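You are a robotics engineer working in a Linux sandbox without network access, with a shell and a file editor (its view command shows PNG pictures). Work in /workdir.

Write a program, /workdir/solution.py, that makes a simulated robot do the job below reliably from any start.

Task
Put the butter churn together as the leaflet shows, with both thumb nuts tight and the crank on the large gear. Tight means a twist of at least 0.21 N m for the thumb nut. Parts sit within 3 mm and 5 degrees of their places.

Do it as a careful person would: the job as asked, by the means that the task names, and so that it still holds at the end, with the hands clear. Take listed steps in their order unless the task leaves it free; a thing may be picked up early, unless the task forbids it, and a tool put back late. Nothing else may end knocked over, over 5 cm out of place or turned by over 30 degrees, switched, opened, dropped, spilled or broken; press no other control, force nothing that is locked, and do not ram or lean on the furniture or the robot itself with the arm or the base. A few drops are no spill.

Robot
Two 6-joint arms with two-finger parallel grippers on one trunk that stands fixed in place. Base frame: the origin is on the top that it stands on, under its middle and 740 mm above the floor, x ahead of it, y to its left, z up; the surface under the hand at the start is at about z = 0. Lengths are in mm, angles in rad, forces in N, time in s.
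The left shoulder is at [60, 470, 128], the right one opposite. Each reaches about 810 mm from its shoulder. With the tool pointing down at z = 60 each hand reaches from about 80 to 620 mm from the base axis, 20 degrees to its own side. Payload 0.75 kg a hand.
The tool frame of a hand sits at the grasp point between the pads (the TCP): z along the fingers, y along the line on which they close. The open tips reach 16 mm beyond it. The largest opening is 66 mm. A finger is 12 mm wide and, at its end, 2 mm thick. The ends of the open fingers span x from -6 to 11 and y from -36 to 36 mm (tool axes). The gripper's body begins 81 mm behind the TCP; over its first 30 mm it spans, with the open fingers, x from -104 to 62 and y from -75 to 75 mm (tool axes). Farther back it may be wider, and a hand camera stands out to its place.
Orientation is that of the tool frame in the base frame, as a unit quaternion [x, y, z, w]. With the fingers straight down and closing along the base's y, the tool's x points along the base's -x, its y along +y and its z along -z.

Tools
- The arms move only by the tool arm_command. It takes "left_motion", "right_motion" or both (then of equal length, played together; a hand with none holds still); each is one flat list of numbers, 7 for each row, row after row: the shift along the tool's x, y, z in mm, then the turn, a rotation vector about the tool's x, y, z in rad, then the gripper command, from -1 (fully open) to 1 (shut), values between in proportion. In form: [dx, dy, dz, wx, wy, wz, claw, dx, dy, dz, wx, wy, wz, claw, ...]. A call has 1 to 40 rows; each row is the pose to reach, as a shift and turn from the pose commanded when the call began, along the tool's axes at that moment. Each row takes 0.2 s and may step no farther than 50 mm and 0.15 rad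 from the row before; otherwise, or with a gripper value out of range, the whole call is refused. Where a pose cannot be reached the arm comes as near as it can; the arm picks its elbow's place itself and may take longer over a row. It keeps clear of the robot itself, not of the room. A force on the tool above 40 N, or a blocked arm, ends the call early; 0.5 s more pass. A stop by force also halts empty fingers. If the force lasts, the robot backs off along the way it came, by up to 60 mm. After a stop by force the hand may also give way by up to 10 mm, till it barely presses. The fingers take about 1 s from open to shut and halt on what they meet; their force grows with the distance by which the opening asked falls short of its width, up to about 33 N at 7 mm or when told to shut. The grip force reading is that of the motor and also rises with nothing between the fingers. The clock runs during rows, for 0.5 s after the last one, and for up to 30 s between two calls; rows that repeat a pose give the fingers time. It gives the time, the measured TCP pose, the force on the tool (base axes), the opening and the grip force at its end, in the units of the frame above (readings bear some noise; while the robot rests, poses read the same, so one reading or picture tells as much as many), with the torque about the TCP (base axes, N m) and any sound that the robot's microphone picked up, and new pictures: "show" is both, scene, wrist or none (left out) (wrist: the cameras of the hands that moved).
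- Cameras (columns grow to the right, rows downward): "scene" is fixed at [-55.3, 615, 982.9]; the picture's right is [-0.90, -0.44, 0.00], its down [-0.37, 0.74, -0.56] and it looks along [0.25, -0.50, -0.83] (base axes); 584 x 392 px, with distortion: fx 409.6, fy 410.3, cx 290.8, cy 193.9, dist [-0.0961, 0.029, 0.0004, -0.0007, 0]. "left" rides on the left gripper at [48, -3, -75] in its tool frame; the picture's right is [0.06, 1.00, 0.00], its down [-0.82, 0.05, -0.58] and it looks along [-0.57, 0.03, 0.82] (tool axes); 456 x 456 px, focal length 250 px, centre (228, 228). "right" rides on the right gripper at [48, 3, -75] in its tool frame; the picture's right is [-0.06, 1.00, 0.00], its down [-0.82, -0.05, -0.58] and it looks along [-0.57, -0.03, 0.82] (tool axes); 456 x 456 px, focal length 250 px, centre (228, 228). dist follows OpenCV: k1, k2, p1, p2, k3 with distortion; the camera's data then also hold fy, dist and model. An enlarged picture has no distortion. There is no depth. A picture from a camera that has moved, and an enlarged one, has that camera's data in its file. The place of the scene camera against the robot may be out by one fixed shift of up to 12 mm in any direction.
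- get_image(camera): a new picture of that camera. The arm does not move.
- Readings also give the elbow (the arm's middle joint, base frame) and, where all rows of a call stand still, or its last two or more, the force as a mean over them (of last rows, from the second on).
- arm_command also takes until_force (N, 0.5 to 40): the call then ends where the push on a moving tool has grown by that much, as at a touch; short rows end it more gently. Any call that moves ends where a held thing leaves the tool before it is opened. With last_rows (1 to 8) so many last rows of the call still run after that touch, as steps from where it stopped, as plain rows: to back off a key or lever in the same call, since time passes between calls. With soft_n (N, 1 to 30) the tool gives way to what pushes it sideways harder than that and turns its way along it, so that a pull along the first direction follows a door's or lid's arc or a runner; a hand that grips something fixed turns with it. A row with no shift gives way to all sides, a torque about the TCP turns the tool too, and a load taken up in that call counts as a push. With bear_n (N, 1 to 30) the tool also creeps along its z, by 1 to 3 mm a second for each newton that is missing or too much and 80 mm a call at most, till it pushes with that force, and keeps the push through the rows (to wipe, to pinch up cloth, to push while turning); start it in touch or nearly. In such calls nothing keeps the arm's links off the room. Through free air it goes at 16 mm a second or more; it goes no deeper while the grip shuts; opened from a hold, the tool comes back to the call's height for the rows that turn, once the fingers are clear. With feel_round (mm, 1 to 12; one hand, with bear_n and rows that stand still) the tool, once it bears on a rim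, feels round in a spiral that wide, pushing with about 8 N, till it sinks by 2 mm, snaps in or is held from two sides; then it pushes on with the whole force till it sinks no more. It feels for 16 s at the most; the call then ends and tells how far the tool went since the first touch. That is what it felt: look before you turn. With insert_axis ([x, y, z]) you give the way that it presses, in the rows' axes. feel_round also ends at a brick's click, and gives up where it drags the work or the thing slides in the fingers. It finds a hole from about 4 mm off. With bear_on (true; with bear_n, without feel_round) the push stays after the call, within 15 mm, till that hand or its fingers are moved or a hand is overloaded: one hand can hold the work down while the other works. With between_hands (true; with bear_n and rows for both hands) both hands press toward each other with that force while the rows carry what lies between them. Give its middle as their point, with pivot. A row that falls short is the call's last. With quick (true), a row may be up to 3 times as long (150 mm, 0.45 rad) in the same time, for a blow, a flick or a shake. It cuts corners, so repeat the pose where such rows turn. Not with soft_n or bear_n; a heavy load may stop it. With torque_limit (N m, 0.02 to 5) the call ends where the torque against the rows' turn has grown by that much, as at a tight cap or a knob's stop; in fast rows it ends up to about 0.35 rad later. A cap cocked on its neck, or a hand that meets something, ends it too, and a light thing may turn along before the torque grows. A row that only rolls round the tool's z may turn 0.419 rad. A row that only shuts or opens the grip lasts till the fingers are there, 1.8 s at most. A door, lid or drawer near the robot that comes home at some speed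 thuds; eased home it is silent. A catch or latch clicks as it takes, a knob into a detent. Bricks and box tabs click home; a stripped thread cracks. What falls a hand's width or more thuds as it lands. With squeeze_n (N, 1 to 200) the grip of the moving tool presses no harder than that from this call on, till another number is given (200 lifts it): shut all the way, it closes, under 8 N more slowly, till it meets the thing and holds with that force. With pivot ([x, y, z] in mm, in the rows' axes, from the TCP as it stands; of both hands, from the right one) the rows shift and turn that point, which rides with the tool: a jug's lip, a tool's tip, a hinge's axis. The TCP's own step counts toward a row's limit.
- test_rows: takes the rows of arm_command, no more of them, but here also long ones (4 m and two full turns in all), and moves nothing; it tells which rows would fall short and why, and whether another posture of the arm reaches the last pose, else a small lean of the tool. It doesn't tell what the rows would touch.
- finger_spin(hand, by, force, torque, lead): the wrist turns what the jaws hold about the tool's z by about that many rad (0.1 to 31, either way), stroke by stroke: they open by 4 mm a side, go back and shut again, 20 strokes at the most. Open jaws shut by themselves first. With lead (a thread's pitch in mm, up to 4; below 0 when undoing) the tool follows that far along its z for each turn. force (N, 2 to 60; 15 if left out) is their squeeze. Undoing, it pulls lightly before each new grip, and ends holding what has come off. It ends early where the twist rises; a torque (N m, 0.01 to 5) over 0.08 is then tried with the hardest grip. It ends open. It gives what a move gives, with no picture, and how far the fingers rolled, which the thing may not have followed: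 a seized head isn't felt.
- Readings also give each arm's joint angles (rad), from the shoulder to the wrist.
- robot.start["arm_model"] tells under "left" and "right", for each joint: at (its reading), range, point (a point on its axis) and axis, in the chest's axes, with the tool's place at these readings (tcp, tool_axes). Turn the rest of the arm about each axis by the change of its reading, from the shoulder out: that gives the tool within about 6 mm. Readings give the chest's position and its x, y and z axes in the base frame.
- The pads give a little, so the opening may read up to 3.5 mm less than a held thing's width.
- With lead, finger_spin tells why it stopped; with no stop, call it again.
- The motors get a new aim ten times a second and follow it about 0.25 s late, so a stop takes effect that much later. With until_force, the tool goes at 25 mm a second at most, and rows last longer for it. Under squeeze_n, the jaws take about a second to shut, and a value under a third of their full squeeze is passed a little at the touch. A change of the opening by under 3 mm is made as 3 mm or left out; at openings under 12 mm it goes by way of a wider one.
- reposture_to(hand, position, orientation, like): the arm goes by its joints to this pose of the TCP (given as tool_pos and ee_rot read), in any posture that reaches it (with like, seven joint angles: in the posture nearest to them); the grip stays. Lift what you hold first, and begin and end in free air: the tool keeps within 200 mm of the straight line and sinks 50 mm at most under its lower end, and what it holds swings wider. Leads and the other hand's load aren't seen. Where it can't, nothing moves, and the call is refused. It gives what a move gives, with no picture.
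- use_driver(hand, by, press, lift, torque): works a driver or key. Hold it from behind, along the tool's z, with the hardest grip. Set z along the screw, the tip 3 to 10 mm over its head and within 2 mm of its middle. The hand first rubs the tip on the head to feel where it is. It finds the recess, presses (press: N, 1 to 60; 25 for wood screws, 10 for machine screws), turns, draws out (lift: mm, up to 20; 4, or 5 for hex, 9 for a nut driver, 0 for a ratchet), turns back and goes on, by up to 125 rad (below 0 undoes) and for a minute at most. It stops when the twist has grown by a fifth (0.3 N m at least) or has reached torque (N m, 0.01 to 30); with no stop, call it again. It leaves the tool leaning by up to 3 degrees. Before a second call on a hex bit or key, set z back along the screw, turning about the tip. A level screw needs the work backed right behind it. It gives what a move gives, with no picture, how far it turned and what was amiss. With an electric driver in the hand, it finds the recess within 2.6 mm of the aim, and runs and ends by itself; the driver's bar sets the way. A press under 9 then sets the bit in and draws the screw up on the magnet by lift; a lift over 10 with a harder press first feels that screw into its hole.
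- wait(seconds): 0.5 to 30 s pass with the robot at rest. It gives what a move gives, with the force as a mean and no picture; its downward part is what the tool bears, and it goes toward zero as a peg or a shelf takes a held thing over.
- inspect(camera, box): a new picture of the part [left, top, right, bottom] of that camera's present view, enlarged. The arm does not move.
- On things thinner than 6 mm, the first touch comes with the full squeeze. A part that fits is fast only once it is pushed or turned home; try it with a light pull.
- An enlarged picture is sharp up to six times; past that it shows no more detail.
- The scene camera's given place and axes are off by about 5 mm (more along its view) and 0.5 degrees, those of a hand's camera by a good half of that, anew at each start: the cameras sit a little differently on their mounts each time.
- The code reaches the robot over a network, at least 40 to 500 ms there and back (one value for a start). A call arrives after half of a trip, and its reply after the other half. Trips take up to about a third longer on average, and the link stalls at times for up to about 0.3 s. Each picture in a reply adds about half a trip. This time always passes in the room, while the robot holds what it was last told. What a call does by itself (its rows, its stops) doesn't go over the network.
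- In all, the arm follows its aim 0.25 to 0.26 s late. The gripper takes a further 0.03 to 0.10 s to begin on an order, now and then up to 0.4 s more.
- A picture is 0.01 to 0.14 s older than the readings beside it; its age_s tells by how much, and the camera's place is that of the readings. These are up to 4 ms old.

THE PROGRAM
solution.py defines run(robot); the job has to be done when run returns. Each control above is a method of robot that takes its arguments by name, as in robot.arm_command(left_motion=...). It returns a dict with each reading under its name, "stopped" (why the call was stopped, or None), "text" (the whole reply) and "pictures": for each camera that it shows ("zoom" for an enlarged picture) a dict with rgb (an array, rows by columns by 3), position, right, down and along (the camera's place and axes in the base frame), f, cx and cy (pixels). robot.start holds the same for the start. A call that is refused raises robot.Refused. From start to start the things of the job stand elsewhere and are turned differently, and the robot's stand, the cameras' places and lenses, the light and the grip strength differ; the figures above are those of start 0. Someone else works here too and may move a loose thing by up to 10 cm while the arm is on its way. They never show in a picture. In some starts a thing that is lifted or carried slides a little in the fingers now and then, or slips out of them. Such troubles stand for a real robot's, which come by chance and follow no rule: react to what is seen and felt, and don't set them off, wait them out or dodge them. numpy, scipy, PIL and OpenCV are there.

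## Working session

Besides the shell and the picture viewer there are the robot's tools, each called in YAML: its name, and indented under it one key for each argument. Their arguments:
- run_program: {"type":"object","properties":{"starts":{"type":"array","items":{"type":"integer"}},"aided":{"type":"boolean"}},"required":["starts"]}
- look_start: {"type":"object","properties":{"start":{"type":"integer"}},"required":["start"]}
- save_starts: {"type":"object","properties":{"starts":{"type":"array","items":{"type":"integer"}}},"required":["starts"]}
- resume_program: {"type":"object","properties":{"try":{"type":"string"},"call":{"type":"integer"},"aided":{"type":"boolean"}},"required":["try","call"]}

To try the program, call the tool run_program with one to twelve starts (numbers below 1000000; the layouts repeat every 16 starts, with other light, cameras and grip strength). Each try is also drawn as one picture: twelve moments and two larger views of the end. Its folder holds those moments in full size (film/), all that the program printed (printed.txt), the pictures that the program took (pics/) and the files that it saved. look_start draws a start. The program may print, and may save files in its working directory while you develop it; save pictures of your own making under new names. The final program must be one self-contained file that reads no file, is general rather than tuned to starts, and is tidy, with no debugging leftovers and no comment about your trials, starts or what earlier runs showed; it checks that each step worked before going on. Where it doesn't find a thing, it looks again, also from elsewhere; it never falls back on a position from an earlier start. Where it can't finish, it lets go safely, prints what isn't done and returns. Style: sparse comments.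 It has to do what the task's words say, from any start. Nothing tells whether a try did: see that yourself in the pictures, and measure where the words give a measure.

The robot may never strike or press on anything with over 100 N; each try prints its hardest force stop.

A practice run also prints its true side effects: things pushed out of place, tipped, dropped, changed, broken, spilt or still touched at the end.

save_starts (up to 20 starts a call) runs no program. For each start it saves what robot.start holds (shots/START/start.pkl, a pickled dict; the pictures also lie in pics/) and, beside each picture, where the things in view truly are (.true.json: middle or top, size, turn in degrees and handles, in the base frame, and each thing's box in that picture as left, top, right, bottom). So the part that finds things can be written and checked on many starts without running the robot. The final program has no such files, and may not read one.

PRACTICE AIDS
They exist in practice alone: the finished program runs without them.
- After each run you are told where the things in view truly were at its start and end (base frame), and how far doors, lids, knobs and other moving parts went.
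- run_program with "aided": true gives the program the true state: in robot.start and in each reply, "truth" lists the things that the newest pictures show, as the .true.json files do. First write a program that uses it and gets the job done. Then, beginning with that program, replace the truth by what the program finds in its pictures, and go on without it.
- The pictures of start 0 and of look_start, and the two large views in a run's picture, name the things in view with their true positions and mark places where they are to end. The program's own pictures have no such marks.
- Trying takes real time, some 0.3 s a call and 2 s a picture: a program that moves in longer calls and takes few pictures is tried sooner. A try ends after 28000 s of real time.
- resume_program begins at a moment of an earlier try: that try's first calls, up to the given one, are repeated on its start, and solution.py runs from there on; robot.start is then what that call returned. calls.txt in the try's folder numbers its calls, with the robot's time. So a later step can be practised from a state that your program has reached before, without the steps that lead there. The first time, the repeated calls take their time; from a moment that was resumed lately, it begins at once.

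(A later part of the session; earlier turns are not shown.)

```bash
cd /workdir && cat src/f_bench.py src/g_search.py
```

```text
# ---------------------------------------------------------------- looking

class Bench:
    """The robot, the things on the table and what the hand cameras tell of them."""

    KINDS = ["stand", "lid", "dasher", "jar", "nut", "nut", "small gear", "large gear", "crank", "tray", "tray"]

    def __init__(self, robot):
        self.robot, self.belief = robot, Belief()
        self.arms = [Arm(robot, self.belief, side) for side in ("left", "right")]
        self.things = [Thing(self.belief, kind) for kind in self.KINDS]
        for arm in self.arms:
            self.sight_fingers(arm, View(robot.start["pictures"][arm.side]))

    def thing(self, kind):
        return next(t for t in self.things if t.kind == kind)

    def room(self, arm):
        return Room(arm, self.things, arm.width, arm.held, arm.held and arm.held.local)

    def park(self, arm):
        x, y, _ = arm.linkage.shoulder
        rest = arm.tool.inverse(pose((x + 200, y, 330), pointing(0)))
        if abs(rest - arm.tool.q).max() > 0.1:
            arm.travel(self.room(arm).route(rest), 28)
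        if arm.adrift:
            arm.zero()

    def travel(self, arm, T):
        for other in self.arms:
            if other is not arm:
                self.park(other)
        arm.travel(self.room(arm).route(arm.tool.inverse(T)), 18 if arm.held else 28)

    def picture(self, arm):
        return View(self.robot.get_image(camera=arm.side)["pictures"][arm.side])

    def close_up(self, arm, points):
        """An enlarged picture round some points of the base frame, or None if they are out of view."""
        seen = apply(inv(arm.camera.world()), points)
        uv = 228 + 250 * seen[:, :2] / seen[:, 2:].clip(1)
        uv = uv[(abs(uv - 228) < 228).all(1)]
        if not len(uv):
            return None
        half = np.clip(np.ptp(uv, axis=0).max() * 0.6 + 8, 38, 227)
        middle = np.clip((uv.min(0) + uv.max(0)) / 2, half, 456 - half)
        box = [int(v) for v in (*(middle - half), *(middle + half))]
        return View(self.robot.inspect(camera=arm.side, box=box)["pictures"]["zoom"])

    def screens(self, arm, thing, T):
        """What may hide a thing that stands at T in the camera's frame."""
        eye = inv(arm.camera.world())
        screens = [(inv(arm.camera.local), [planes(s) for s in hand_solids(arm.width)[:4]], 1.0)]
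        for other in self.things:
            if other.known and other is not thing and other.shape.solids:
                place = T @ other.local if other.parent is thing else eye @ other.world()
                screens.append((place, other.shape.solids, 0.2 if other.fitted and thing.fitted else 1.0))
        return screens

    def match(self, arm, view, thing, tries):
        T, J = self.belief.relative(arm.camera, thing)
        return Match(view, thing.shape, T, J @ self.belief.cov @ J.T, self.screens(arm, thing, T)).run(tries)

    def observe(self, arm, view, thing, tries=1200):
        """Refine a thing's pose. True if it is seen, False if it is missed, None if it is not in view."""
        if view is None:
            return None
        match = self.match(arm, view, thing, tries)
        if len(match.edges) < 30:
            return None
        if match.quality < 0.55:
            return False
        self.belief.update(arm.camera, thing, match.seen, match.information)
        return True

    def look(self, arm):
        view = self.picture(arm)
        return {t: self.observe(arm, view, t) for t in self.things if t.known and t.kind != "tray"}

    def study(self, arm, thing, points=None):
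        return self.observe(arm, self.close_up(arm, thing.points() if points is None else points), thing)

    def sight_fingers(self, arm, view):
        T, J = self.belief.relative(arm.camera, arm.tool)
        match = Match(view, finger_shape(arm.width), T, J @ self.belief.cov @ J.T, []).run()
        if match.quality > 0.75:
            self.belief.update(arm.camera, arm.tool, match.seen, match.information)

    def vantage(self, arm, point, distance, slant=None, bearing=None):
        """A tool pose that shows point in the clear upper part of the picture, or None."""
        ray = apply(arm.camera.local, np.array([0, -0.4, 0.92]) * distance)
        room, options = self.room(arm), []
        for lean in np.arange(-30, 51, 10) * DEG:
            for yaw in np.arange(24) * PI / 12:
                R = pointing(yaw, lean)
                T = pose(point - R @ ray, R)
                q = arm.tool.inverse(T)
                cost = arm.strain(q) + 0.3 * norm(q - arm.tool.q) + 4 * (lean - (slant or 0)) ** 2
                options.append((cost + (0 if bearing is None else 2 * wrap(yaw - bearing) ** 2), T))
        for cost, T in sorted(options, key=lambda o: o[0]):
            if cost < np.inf and room.cost(T, 15) < np.inf:
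                return T
        return None


# ---------------------------------------------------------------- finding things

class Sweep:
    """Guesses (x, y, yaw) at where a picture shows a shape that rests on the table in one of its lies."""

    def __init__(self, view, eye, shape, lie, masks, clear):
        self.view, self.eye, self.shape, self.lie, self.masks, self.clear = view, eye, shape, lie, masks, clear
        above, tipped = apply(inv(lie), (0, 0, 1e4)), tilt_of(lie) > 0
        edges = shape.contours(above)
        edges = edges[(abs(edges[:, 3:] @ lie[2, :3]) < 0.5 + 0.3 * tipped) & ~blocked(edges[:, :3], above, shape.solids, -0.15)]
        edges = edges[np.linspace(0, len(edges) - 1, 70).astype(int)]
        self.edges = np.c_[apply(lie, edges[:, :3]), edges[:, 3:] @ lie[:3, :3].T]
        self.spots = {colour: apply(lie, spots * (1, 1, 1 - 0.35 * tipped)) for colour, spots in shape.spots.items()}
        self.period = 2 * PI if tipped else shape.period

    def seeds(self, count):
        """Guesses that put a spot of the shape on a pixel of its colour; small patches get their share."""
        colour, spots = next(iter(self.spots.items()))
        mask = cv2.morphologyEx(np.uint8(self.masks[colour] & self.clear), cv2.MORPH_OPEN, np.ones((2, 2)))
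        _, labels, stats, _ = cv2.connectedComponentsWithStats(mask)
        pixels, area = np.argwhere(mask)[:, ::-1], stats[labels[mask > 0], cv2.CC_STAT_AREA]
        if not len(pixels):
            return np.zeros((0, 3))
        weight = 1 / area.clip((self.shape.girth * self.view.f / self.eye[2, 3]) ** 2)
        count = min(count, 60 * len(pixels))
        rays = self.view.rays(RNG.choice(pixels, count, p=weight / weight.sum())) @ self.eye[:3, :3].T
        x, y, z = RNG.choice(spots, count).T
        points = self.eye[:2, 3] + rays[:, :2] * ((z + 2 - self.eye[2, 3]) / rays[:, 2].clip(None, -0.01))[:, None]
        yaw = RNG.uniform(0, self.period, count)
        return np.c_[points - np.c_[x * np.cos(yaw) - y * np.sin(yaw), x * np.sin(yaw) + y * np.cos(yaw)], yaw]

    def scores(self, guesses, blur):
        view, back = self.view, inv(self.eye)
        R = back[:3, :3] @ Rotation.from_rotvec(guesses * (0, 0, 1)).as_matrix()
        p = apply(back, guesses * (1, 1, 0) + (0, 0, 2))
        uv, normals = view.project_all(R, p, self.edges)
        score = (view.support(uv, normals, blur, self.shape.contrast) * view.at(self.clear, uv)).mean(1)
        for colour, spots in self.spots.items():
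            uv = view.pixels(spots @ R.transpose(0, 2, 1) + p[:, None])
            shown = view.inside(uv) & view.at(self.clear, uv)
            score *= 0.1 + ((view.at(self.masks[colour], uv) & shown).sum(1) / (shown.sum(1) + 1)) ** 1.5
        return score

    def distinct(self, guesses, blur, count):
        scores, kept = self.scores(guesses, blur), []
        guesses = guesses[np.argsort(-scores)[:(scores > 0.06).sum()]]
        while len(guesses) and len(kept) < count:
            kept.append(guesses[0])
            apart = norm(guesses[:, :2] - guesses[0, :2], axis=1) / self.shape.radius
            if self.shape.radius > 35 and self.period or self.period > PI:
                apart += abs(wrap(guesses[:, 2] - guesses[0, 2], self.period))
            guesses = guesses[apart > (0.5 if self.shape.radius > 35 else 1.2)]
        return np.reshape(kept, (-1, 3))

    def run(self, allowed):
        """The likeliest poses in the camera's frame."""
        guesses = self.seeds(40000 if "any" in self.shape.spots else 12000)
        guesses = guesses[allowed(guesses[:, :2])]
        grain = self.eye[2, 3] / self.view.f
        coarse, fine = (1.1 * 2 ** round(np.log2(max(max(self.shape.radius, 25) / grain / k, 1))) for k in (22, 44))
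        for blur, count in ((coarse, 10), (fine, 6)):
            if len(guesses):
                scale = blur * grain * np.array([1, 1, 1.5 / self.shape.radius])
                guesses = self.distinct(guesses, blur, count)[:, None] + scale * RNG.standard_normal((200, 3))
                guesses = guesses.reshape(-1, 3)
        guesses = self.distinct(guesses, fine, 3) if len(guesses) else []
        return [inv(self.eye) @ flat(x, y, 2, yaw) @ self.lie for x, y, yaw in guesses]


class Search(Bench):
    REGION = np.array([(0, -620), (560, 780)])
    STATIONS = [(330, 170), (330, 470), (170, 330), (450, 330), (330, -130), (330, -370), (170, -260), (450, -260),
                (200, 30), (450, 30), (200, 600), (420, 620), (200, -480), (420, -500)]

    def unscreened(self, arm, view, thing, bearer):
        """A mask of the pixels that show neither the fingers nor a known thing other than these two."""
        mask = np.ones(view.rgb.shape[:2], np.uint8)
        solids = [apply(inv(arm.camera.local), s) for s in hand_solids(arm.width)[:4]]
        for other in self.things:
            if other.known and other is not bearer and thing not in (other, other.parent) and other.shape.solids:
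                solids += [apply(inv(arm.camera.world()) @ other.world(), s) for s in other.shape.bulk]
        for solid in solids:
            if solid[:, 2].max() > 20:
                cv2.fillConvexPoly(mask, cv2.convexHull(view.pixels(solid).clip(-9999, 9999).astype(np.int32)), 0)
        return cv2.erode(mask, np.ones((3, 3), np.uint8)) > 0

    def vacant(self, thing, bearer, places):
        """At which places a thing could rest on its bearer, or else on the table among the things that are known."""
        if bearer:
            return norm(places - bearer.world()[:2, 3], axis=1) < bearer.shape.radius
        free = ((places > self.REGION[0]) & (places < self.REGION[1])).all(1)
        for other in self.things:
            kinds = {other.kind, thing.kind}
            if other.known and other is not thing and ("tray" not in kinds or kinds <= {"tray", "stand"}):
                if other.world()[2, 3] < 12:
                    gap = (0.4 if thing.strayed else 0.8) * (other.shape.girth + thing.shape.girth)
                    free &= norm(places - other.world()[:2, 3], axis=1) > gap
        return free

    def sweep(self, arm, view, white, thing, count=3):
        """Likely poses of a thing; one that has strayed may have tipped over, and may lie on the stand or the lid."""
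        eye, masks, levels, found = arm.camera.world(), view.colours(white), [(None, 0)], []
        if thing.strayed:
            tops = {self.thing("stand"): BASE_Z, self.thing("lid"): LID_TOP}
            levels += [(other, other.world()[2, 3] + top - 2) for other, top in tops.items() if other.known]
        for bearer, level in levels:
            def allowed(places):
                return self.vacant(thing, bearer, places) & (norm(places - eye[:2, 3], axis=1) < 120 + eye[2, 3])
            clear = self.unscreened(arm, view, thing, bearer)
            for lie in thing.shape.lies[:None if thing.strayed else 1]:
                found += Sweep(view, eye, thing.shape, raised(lie, level), masks, clear).run(allowed)[:1 if bearer else count]
        return found

    def trial(self, arm, view, thing, T, slack, tries=500, askew=False):
        """A match that starts from pose T in the camera's frame, pinned to its line of sight."""
        world = arm.camera.world() @ T
        level = pose(thing.shape.edges[:, :3].mean(0), world[:3, :3].T)
        J = adjoint(inv(world @ level)) @ arm.camera.jacobian()
        cov = J @ self.belief.cov @ J.T + np.diag((spread(40, 8, 6, 30) if askew else spread(40, 2.5, 0.5, 30)) ** 2)
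        sight = inv(T @ level)[:3, 3]
        pinned = np.diag(np.r_[np.zeros(5), (thing.shape.radius / slack / 1.5) ** 2])
        pinned[:3, :3] = (np.eye(3) - np.outer(sight, sight) / (sight @ sight)) / slack ** 2
        cov = adjoint(level) @ np.linalg.inv(np.linalg.inv(cov) + pinned) @ adjoint(level).T
        return Match(view, thing.shape, T, cov, self.screens(arm, thing, T)).run(tries)

    def best_twin(self, arm, view, thing, T):
        """The best match among the turns at which a thing looks much the same."""
        trials = [self.trial(arm, view, thing, T @ twin, 0.6, 200) for twin in thing.twins()]
        return max(trials, key=lambda match: match.quality + match.crown)

    def examine(self, arm, zoom, thing, guesses):
        """The best match in an enlarged picture; a thing that has strayed may lie askew."""
        matches = sorted((self.trial(arm, zoom, thing, T, 1.5, 1500) for T in guesses), key=lambda m: -m.quality)
        found = []
        for match in matches[:4 if thing.strayed else 1]:
            for _ in range(2 if thing.strayed and match.quality > 0.3 else 0):
                twin = self.best_twin(arm, zoom, thing, match.T)
                askew = self.trial(arm, zoom, thing, twin.T, 1.5, 4000, True)
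                match = askew if twin.quality < min(askew.quality - 0.03, 0.85) else twin
            found.append(self.best_twin(arm, zoom, thing, match.T) if match.quality > 0.5 else match)
        for match in found:
            T = arm.camera.world() @ match.T
            match.quality -= 0.03 * (tilt_of(T) > 1) + 0.02 * max(-5 - apply(T, thing.shape.points)[:, 2].min(), 0)
        return max(found, key=lambda m: m.quality)

    def spot(self, arm, view, thing):
        """Look for a thing anywhere in a picture, and make sure of it in an enlarged one."""
        shape, white, tried = thing.shape, view.white(), []
        small, roughs = shape.radius < 40, []
        for T in self.sweep(arm, view, white, thing):
            turned = 0 if thing.strayed else yaw_of(thing.local) - yaw_of(arm.camera.world() @ T)
            roughs.append(self.trial(arm, view, thing, T @ flat(0, 0, 0, turned - wrap(turned, shape.period or 1)), 2.5))
        for rough in sorted(roughs, key=lambda m: -m.quality):
            points = apply(arm.camera.world() @ rough.T, shape.points)
            middle = points.mean(0)
            if rough.shown() < 0.62 or rough.quality < (0.3 if small else 0.65) or any(norm(middle - p) < 20 for p in tried):
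                continue
            tried.append(middle)
            zoom = self.close_up(arm, middle + (points - middle) * (1.3 if thing.strayed else 1))
            match = self.examine(arm, zoom, thing, [rough.T] + (self.sweep(arm, zoom, white, thing, 2) if small else []))
            if match.quality > {"tray": 0.8, "large gear": 0.6}.get(thing.kind, 0.7) and match.shown() > 0.62:
                self.put_on_table(thing, arm.camera.world() @ match.T)
                self.belief.update(arm.camera, thing, match.seen, match.information)
                return True
        return False

    def put_on_table(self, thing, T):
        if thing.strayed:
            thing.put(None, T, np.zeros(6))
            thing.loosen(spread(100, 8, 10, 20), pose(R=T[:3, :3].T))
        elif thing.kind in ("stand", "tray"):
            thing.put(None, flat(*T[:2, 3], 0, yaw_of(T)), spread(100, 0.1, 0.03, 20))
        else:
            thing.put(None, flat(*T[:2, 3], 2.5, yaw_of(T)), spread(100, 2, 0.8, 20))
        thing.known = True

    def scan(self, arm):
        """Refine what is known and look for the rest."""
        view, missed = self.picture(arm), set()
        for thing in self.things:
            if thing.known and thing.kind != "tray":
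                self.observe(arm, view, thing)
        for thing in self.things:
            if not thing.known and thing.kind not in missed and not self.spot(arm, view, thing):
                missed.add(thing.kind)

    def visit(self, place, distance, bearing=None):
        """Scan a place on the table with the nearer arm."""
        arm = self.arms[int(place[1] < 20)]
        T = self.vantage(arm, np.array([*place, 0.0]), distance, -15 * DEG, bearing)
        if T is not None:
            self.travel(arm, T)
            if arm.opening < Arm.WIDEST and not arm.held:
                arm.grip(Arm.WIDEST)
            self.scan(arm)

    def survey(self, wanted):
        for bearing in (None, PI / 2, -PI / 2):
            for place in self.STATIONS:
                if all(thing.known for thing in wanted):
                    return
                self.visit(place, 450, bearing)

    def locate(self, thing):
        """Find a thing that has moved: near where it was, then anywhere."""
        for distance, bearing in ((330, None), (330, PI / 2), (330, -PI / 2), (450, PI)):
            if not thing.known:
                self.visit(thing.local[:2, 3], distance, bearing)
        self.survey([thing])
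        if not thing.known:
            raise Halt("the %s is not to be seen" % thing.kind)

    def find_missing(self):
        for thing in self.things:
            if not thing.known:
                self.locate(thing)

    def lose(self, thing, why):
        thing.forget()
        raise Trouble("the %s %s" % (thing.kind, why))

    def orient(self, arm, view, thing):
        """Settle which way round a thing lies, of the turns at which it looks much the same; gives the change."""
        if len(thing.twins()) == 1:
            return np.eye(4)
        T = self.belief.relative(arm.camera, thing)[0]
        change = inv(T) @ self.best_twin(arm, view, thing, T).T
        if tilt_of(change) > PI / 2:
            return thing.spin(thing.shape.flips[0])
        return thing.spin(flat(0, 0, 0, yaw_of(change) - wrap(yaw_of(change), thing.shape.pitch)))

    def confirm(self, arm, thing):
        view = self.close_up(arm, thing.points())
        if not self.observe(arm, view, thing):
            self.lose(thing, "is not where it was")
        return self.orient(arm, view, thing)
```

```bash
cd /workdir && cat src/h_handling.py
```

```text
# ---------------------------------------------------------------- picking and placing

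ANY_TURN = np.arange(24) * PI / 12


class Hold:
    """Where the fingertips go on a part, and at which turns about the upright they may close."""

    def __init__(self, point, width, turns=ANY_TURN, spare=14.0, pad=2.5, cost=0.0, leans=(0, 12, -12, 24, -24, 36)):
        self.point, self.turns, self.leans = np.array(point, float), turns, np.array(leans) * DEG
        self.width, self.opening, self.pad, self.cost = width, min(width + spare, Arm.WIDEST), pad, cost

    def grasps(self):
        """Poses of the tool in the part's frame, each after its cost."""
        for lean, yaw in product(self.leans, self.turns):
            R = pointing(yaw, lean)
            yield self.cost + 15 * lean ** 2, pose(self.point + (0, 0, 5 * abs(np.sin(lean))) - R @ (self.pad, 0, 16), R)

    def felt(self, arm):
        return max(self.width - 4, 1.5) < arm.width < self.width + 3


class Pinch(Hold):
    """A hold across a part that has tipped over, with the hand leaning toward the part's top."""

    WAISTS = {"dasher": ((0, 0, 85), 11.8), "nut": ((0, 0, 9.5), 27.2), "small gear": ((0, 0, 4.6), 29),
              "large gear": ((0, 0, 4.6), 59), "crank": ((25.6, 0, 28), 20)}

    def __init__(self, part):
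        T = part.world()
        self.tilt, up = tilt_of(T), np.arctan2(T[2, 1], T[2, 0])
        super().__init__(*self.WAISTS[part.kind], ANY_TURN if self.tilt > 165 * DEG else [up], leans=(0, 12, 24, 32, 38))

    def grasps(self):
        for lean, up in product(self.tilt - self.leans, self.turns):
            for R in (pointing(up, -lean), pointing(up + PI, lean)):
                yield 6 * lean, pose(self.point - R @ (self.pad, 0, 12), R)


HOLDS = {
    "jar": [Hold((50 * np.cos(a), 50 * np.sin(a), JAR_TOP - 24), 4, (a - PI / 2, a + PI / 2), 22)
            for a in np.arange(16) * PI / 8],
    "dasher": [Hold((0, 0, 103), 11.8, spare=18)],
    "lid": [Hold((66, 0, 7), 36, [PI]), Hold((-66, 0, 7), 36, [0])],
    "nut": [Hold((0, 0, 4), 27.2, ANY_TURN[1::2], pad=0)],
    "small gear": [Hold((0, 0, 12.6), 15.5, ANY_TURN[::6], 17), Hold((0, 0, 12.6), 20.5, ANY_TURN[3::6], 12, cost=2)],
    "large gear": [Hold((0, 0, 11.5), 19)],
    "crank": [Hold((-12, 0, 2), 22, [0])],
}
# Good enough to move a part about the table, but not to fit it.
LOOSE_HOLDS = {"crank": [Hold((25.6, 0, 18), 18, ANY_TURN[2:-1], 18)]}


class Seat:
    """A place for a part: its mating point goes to spot on base, at one of the turns.

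    It slides down from the height entry, past rims of (height, thing to aim at or None).
    """

    def __init__(self, base, spot, entry, rims=(), turns=ANY_TURN, mate=np.eye(4)):
        self.base, self.spot, self.mate = base, pose(spot), mate
        self.entry, self.rims, self.turns = entry, rims, turns

    def centre(self):
        return self.base.world() @ self.spot if self.base else self.spot

    def world(self, yaw, lift=0.0):
        return self.centre() @ flat(0, 0, lift, yaw) @ inv(self.mate)

    def misfit(self, T):
        """Where a part at pose T has its mating point, in the seat's frame."""
        return inv(self.centre()) @ T @ self.mate


class Hands(Search):
    HOVER = 50.0
    SLIDE = np.array([1, 0.2, 1, 0.4 * DEG, 2 * DEG, 0.6 * DEG])
    whim = 0.0

    def placing(self, room, grasp, seat):
        """The easiest turn at which a part held by grasp goes to its seat, and its cost."""
        def cost(yaw):
            above = room.cost(seat.world(yaw, seat.entry + 12) @ grasp, 4)
            return above if above == np.inf else above + room.arm.strain(room.arm.tool.inverse(seat.world(yaw) @ grasp))
        return min((cost(yaw), yaw) for yaw in seat.turns)

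    def plan(self, arm, part, seat, holds=None):
        """The cheapest hold and grasp with which one arm takes a part to its seat."""
        holds, options = holds or HOLDS[part.kind] + ([] if seat and seat.base else LOOSE_HOLDS.get(part.kind, [])), []
        room, others = Room(arm, self.things, holds[0].opening), [t for t in self.things if t is not part]
        for hold in holds:
            for cost, grasp in hold.grasps():
                T = part.world() @ grasp
                cost += room.cost(T) + self.whim * RNG.random()
                if cost < np.inf:
                    options.append((cost + room.cost(raised(T, self.HOVER), 4), hold, grasp))
        best = (np.inf, None, None)
        for cost, hold, grasp in sorted(options, key=lambda o: o[0]):
            if cost + 1 >= best[0]:
                break
            closing = Room(arm, others, hold.opening, stroke=hold.opening - hold.width)
            cost += closing.cost(part.world() @ grasp) - arm.strain(arm.tool.inverse(part.world() @ grasp))
            if seat and cost < best[0]:
                cost += self.placing(Room(arm, self.things, hold.opening, part, inv(grasp)), grasp, seat)[0]
            if cost < best[0]:
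                best = (cost, hold, grasp)
        return (*best, arm)

    def seize(self, arm, part, hold, grasp):
        """Bring the open fingers round a thing by sight, and shut them."""
        def over(height):
            return raised(part.world() @ grasp, height)
        arm.grip(hold.opening)
        self.travel(arm, over(self.HOVER))
        part.loosen(spread(1, 0, 0, 1))
        for other, seen in self.look(arm).items():
            loose = other is not part and other.kind != "stand" and not other.fitted
            if loose and seen is False and self.whim < 2 and self.study(arm, other) is False:
                self.lose(other, "is not where it was")
        spun = inv(self.confirm(arm, part))
        grasp, point = spun @ grasp, apply(spun, hold.point)
        above = min(part.points()[:, 2].max() - apply(over(0), (0, 0, 16))[2] + 6, 30 if part.kind != "dasher" else 48)
        arm.straight(over(above))
        arm.settle(over(above), 1.5)
        if self.study(arm, part) is False:
            self.lose(part, "is not where it was")
        arm.straight(over(2))
        arm.settle(over(0))
        arm.relax()
        arm.grip(0, squeeze_n=200)
        if not hold.felt(arm):
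            part.loosen(spread(4, 1, 2, 10))
            raise Trouble("the fingers missed the %s (opening %.1f)" % (part.kind, arm.width))
        return point

    def pick(self, arm, part, hold, grasp, lift=30):
        point = self.seize(arm, part, hold, grasp)
        local = inv(arm.tool.world()) @ part.world()
        local[1, 3] -= apply(local, point)[1]
        part.put(arm.tool, local, spread(1, 1, 0.8, 3))
        arm.held, arm.hold, part.fitted = part, hold, False
        arm.rise(lift, 8)
        self.gauge(arm)

    def gauge(self, arm):
        """Measure how the part lies in the fingers, where it may have slid; tells whether it was seen."""
        part, cov, fits = arm.held, self.belief.cov, []
        view = self.close_up(arm, apply(part.world(), part.shape.points * 1.15))

        def suppose(slide):
            self.belief.cov = cov.copy()
            part.loosen(self.SLIDE * slide, inv(part.local))
            part.loosen(spread(0, 2 * slide, 0, 0), pose(R=part.world()[:3, :3].T))
        for slide in (0.3, 1, 2, 4, 7) if view else ():
            suppose(slide)
            match = self.match(arm, view, part, 3000)
            if len(match.edges) >= 30 and match.quality >= 0.55:
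                fits.append((match.quality - 0.005 * slide, slide, match))
            if match.quality > 0.85:
                break
        self.belief.cov = cov
        if fits:
            _, slide, match = max(fits, key=lambda fit: fit[0])
            suppose(max(slide, 2))
            self.belief.update(arm.camera, part, match.seen, match.information)
        return bool(fits)

    def watch(self, arm, seat, part):
        """Measure a part and the work round its seat in one picture."""
        view = self.close_up(arm, apply(seat.centre(), rod(max(45, part.shape.radius + 15), -10, seat.entry + 25)))
        if arm.held:
            part.loosen(self.SLIDE, inv(part.local))
        seen = {t: self.observe(arm, view, t) for t in self.things if t is part or t.known and (t.fitted or t.kind == "stand")}
        if arm.held and seen[part] is False:
            self.gauge(arm)
        return seen

    def offset(self, arm, seat, yaw, q=None):
        """How far the held part's mating point is from its seat: x, y, height and turn."""
        T = seat.misfit(arm.tool.forward(arm.tool.q if q is None else q) @ arm.held.local)
        return np.r_[T[:3, 3], wrap(yaw_of(T) - yaw)]

    def posture(self, arm, seat, yaw, wanted):
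        """The joints that give a wanted offset with the waist and the elbow left as they are."""
        q, free = arm.tool.q.copy(), np.eye(6)[[1, 3, 4, 5]]
        for _ in range(3):
            now = self.offset(arm, seat, yaw, q)
            rates = np.array([self.offset(arm, seat, yaw, q + 1e-4 * joint) - now for joint in free]) * 1e4
            q += np.linalg.solve(rates.T, wanted - now) @ free
        return q

    def aim(self, arm, seat, yaw, wanted, within=0.4):
        """Nudge the wrist till a dip of the shoulder alone would give the wanted offset."""
        levers = np.array([0, 0, 0, 200, 200, np.hypot(0.5 * arm.held.shape.radius, norm((arm.held.local @ seat.mate)[:2, 3]))])
        for _ in range(9):
            q = self.posture(arm, seat, yaw, wanted)
            miss = (q - arm.tool.q) * levers
            if norm(miss) < within:
                break
            arm.follow([np.where(abs(miss) > within / 2, q, arm.tool.q)])

    def dip(self, arm, seat, yaw, height):
        q = arm.tool.q.copy()
        q[1] = self.posture(arm, seat, yaw, (0, 0, height, 0))[1]
        arm.follow([q], 2, False)
        return self.offset(arm, seat, yaw)[2]

    def scrub(self, arm, seat, yaw, height, radius):
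        """Rub the part round a small circle while the shoulder bears down toward height."""
        now, shoulder = self.offset(arm, seat, yaw), self.posture(arm, seat, yaw, (0, 0, height, 0))[1]
        path = np.array([self.posture(arm, seat, yaw, now + (*aside, 0, 0)) for aside in polygon(radius, 10) + [(radius, 0), (0, 0)]])
        path[:, 1] = shoulder
        arm.follow(path, 0.9, False)
        return self.offset(arm, seat, yaw)[2]

    def engage(self, arm, seat, yaw, level, guide=None):
        """Peck and rub lightly, ever farther round, till the part slips past the rim at level."""
        touch, past = level, max(level - 2.5, 2.5)
        for k, aside in enumerate([(0, 0)] * 2 + polygon(1.3, 3) + polygon(-2.2, 5)):
            for lift in (3.5, 6, 9):
                if self.offset(arm, seat, yaw)[2] < touch + 1.2:
                    self.dip(arm, seat, yaw, touch + lift)
            if k:
                self.watch(arm, seat, arm.held)
            centre = apply(inv(seat.centre()) @ guide.world(), (0, 0, guide.shape.height))[:2] if guide else (0, 0)
            turned = (0, 0, 1, -1)[k % 4] * 4 * DEG * (arm.held.shape.radius < 50)
            self.aim(arm, seat, yaw, (*np.add(centre, aside), level, turned))
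            touch = self.dip(arm, seat, yaw, level - 5)
            if touch >= past:
                touch = self.scrub(arm, seat, yaw, level - 5, 1.5 if k == 1 else 1)
            if touch < past:
                return
        raise Trouble("the %s does not go in" % arm.held.kind)

    def lower(self, arm, seat, yaw):
        """Let the part down in steps till something bears it, and tell at which height."""
        height = self.offset(arm, seat, yaw)[2]
        while True:
            goal = max(height - max(6, 0.6 * height), -2.5)
            arm.straight(seat.world(yaw, goal) @ inv(arm.held.local), max(3, height / 8), goal > 3 and not seat.rims)
            self.watch(arm, seat, arm.held)
            height = self.offset(arm, seat, yaw)[2]
            if height > goal + 2.5 or goal < 0:
                return height

    def check_stand(self, arm):
        stand = self.thing("stand")
        stand.loosen(spread(2, 0, 0, 0.7))
        seen = self.look(arm)
        if seen[stand] is False and not any(hit for t, hit in seen.items() if t.fitted):
            self.lose(stand, "is not where it was")

    def approach(self, arm, seat):
        """Carry the part to just above its seat; gives the turn at which it is to go in."""
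        part, room = arm.held, self.room(arm)
        cost, yaw = self.placing(room, inv(part.local), seat)
        if cost == np.inf:
            raise Trouble("the %s cannot reach its place in this grip" % part.kind)

        def over(lift):
            return seat.world(yaw, seat.entry + lift) @ inv(part.local)
        # The part hides its seat, so that is first seen from a little way off.
        inward = (arm.linkage.shoulder - over(0)[:3, 3]) * (1, 1, 0)
        peeks = [pose(over(0)[:3, 0] * (-35, -35, 0)) @ over(18)]
        if part.shape.radius > 50:
            peeks = [pose(share * inward) @ over(lift) for lift in (55, 35) for share in (0, 0.02, 0.04)]
        peek = [T for T in peeks if seat.base and room.cost(T, 6) < np.inf]
        self.travel(arm, peek[0] if peek else over(15))
        if not self.gauge(arm) and seat.base:
            raise Trouble("the %s has shifted in the fingers" % part.kind)
        if seat.base:
            self.check_stand(arm)
        else:
            self.look(arm)
        if peek:
            self.watch(arm, seat, part)
            arm.straight(over(12))
        arm.straight(over(4), 6)
        arm.settle(over(4), 1.5)
        self.watch(arm, seat, part)
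        return yaw

    def place(self, arm, seat):
        part, stand = arm.held, self.thing("stand")
        yaw = self.approach(arm, seat)
        for level, guide in seat.rims:
            self.engage(arm, seat, yaw, level, guide)
        for _ in range(3):
            height = self.lower(arm, seat, yaw)
            if height < 3.2 or not seat.base:
                break
            self.engage(arm, seat, yaw, height)
        else:
            raise Trouble("the %s does not go down" % part.kind)
        self.release(arm, stand if seat.base else None)

    def release(self, arm, base):
        part, hold = arm.held, arm.hold
        arm.relax()
        arm.held = None
        part.put(base, inv(base.world()) @ part.world() if base else part.world(), spread(1, 1.5, 1.5, 3))
        part.fitted = base is not None
        arm.grip(hold.opening)
        arm.rise(min(part.shape.height - hold.point[2], 42) + 18)

    def table_seats(self, part, arms, lie=np.eye(4)):
        """Bare places on the table with the turns at which a part has room there, the handiest first."""
        places = np.mgrid[140:440:30, -330:460:30].reshape(2, -1).T
        far = np.max([abs(norm(places - arm.linkage.shoulder[:2], axis=1) - 350) for arm in arms], axis=0)
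        hulls = [planes(other.points()[:, :2]) for other in self.things if other.known and other is not part]
        for place in places[np.argsort(far + 0.5 * abs(places[:, 0] - 240))]:
            outlines = (apply(flat(*place, 0, yaw) @ lie, part.shape.points)[:, :2] for yaw in ANY_TURN)
            roomy = [all((points @ hull[:, :2].T + hull[:, 2]).min(0).max() > 18 for hull in hulls) for points in outlines]
            if any(roomy):
                yield Seat(None, (*place, 0), 12, turns=ANY_TURN[roomy], mate=inv(lie))

    def set_down(self, arm):
        """Put the held part on the table, as nearly upright as the hand can lean."""
        part, room, grasp = arm.held, self.room(arm), inv(arm.held.local)
        hand = Room(arm, [t for t in self.things if t is not part], arm.hold.opening)
        axis = np.cross((0, 0, 1), grasp[:3, 2])
        for tilt in np.arange(0, PI - tilt_of(grasp) + 0.01, 6 * DEG):
            lie = part.shape.resting(turn(axis * tilt / (norm(axis) + 1e-9)))
            for seat in islice(self.table_seats(part, [arm], lie), 20):
                seat.turns = [yaw for yaw in seat.turns if hand.cost(seat.world(yaw) @ grasp) < 3.5]
                if seat.turns and self.placing(room, grasp, seat)[0] < 5:
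                    self.place(arm, seat)
                    return part.forget()
        raise Trouble("there is no room to set the %s down" % part.kind)

    def let_down(self, arm):
        """Lower the held part where it is till something bears it, and let go."""
        sunk = np.inf
        while sunk > 3:
            here = arm.tool.world()
            arm.straight(raised(here, -10), 3, False)
            sunk = here[2, 3] - arm.tool.world()[2, 3]
        self.release(arm, None)

    def right(self, part):
        """Turn a part that has tipped over toward upright, and find it again."""
        if part.kind not in Pinch.WAISTS:
            raise Halt("the %s has tipped over" % part.kind)
        cost, hold, grasp, arm = min((self.plan(arm, part, None, [Pinch(part)]) for arm in self.arms), key=lambda p: p[0])
        if cost == np.inf:
            raise Trouble("the %s has tipped over where it cannot be taken hold of" % part.kind)
        self.pick(arm, part, hold, grasp)
        self.set_down(arm)
        self.locate(part)

    def relay(self, part, seat):
        """The cheapest plan that puts a part down where the arm nearest to its seat can take it, and that place."""
        taker = min(self.arms, key=lambda arm: norm(arm.linkage.shoulder - seat.centre()[:3, 3]))
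        giver = min(self.arms, key=lambda arm: self.plan(arm, part, None)[0])
        best, lying = (np.inf, None, None), (part.parent, part.local)
        for k, rest in enumerate(islice(self.table_seats(part, (giver, taker)), 30)):
            if k > 3 and best[0] < np.inf:
                break
            cost, hold, grasp, _ = plan = self.plan(giver, part, rest)
            if cost < best[0]:
                yaw = self.placing(Room(giver, self.things, hold.opening, part, inv(grasp)), grasp, rest)[1]
                part.parent, part.local = None, rest.world(yaw)
                cost += self.plan(taker, part, seat)[0]
                part.parent, part.local = lying
                rest.turns = [turn for turn in rest.turns if abs(wrap(turn - yaw)) < 0.3]
                best = min(best, (cost, plan, rest), key=lambda b: b[0])
        return best
```

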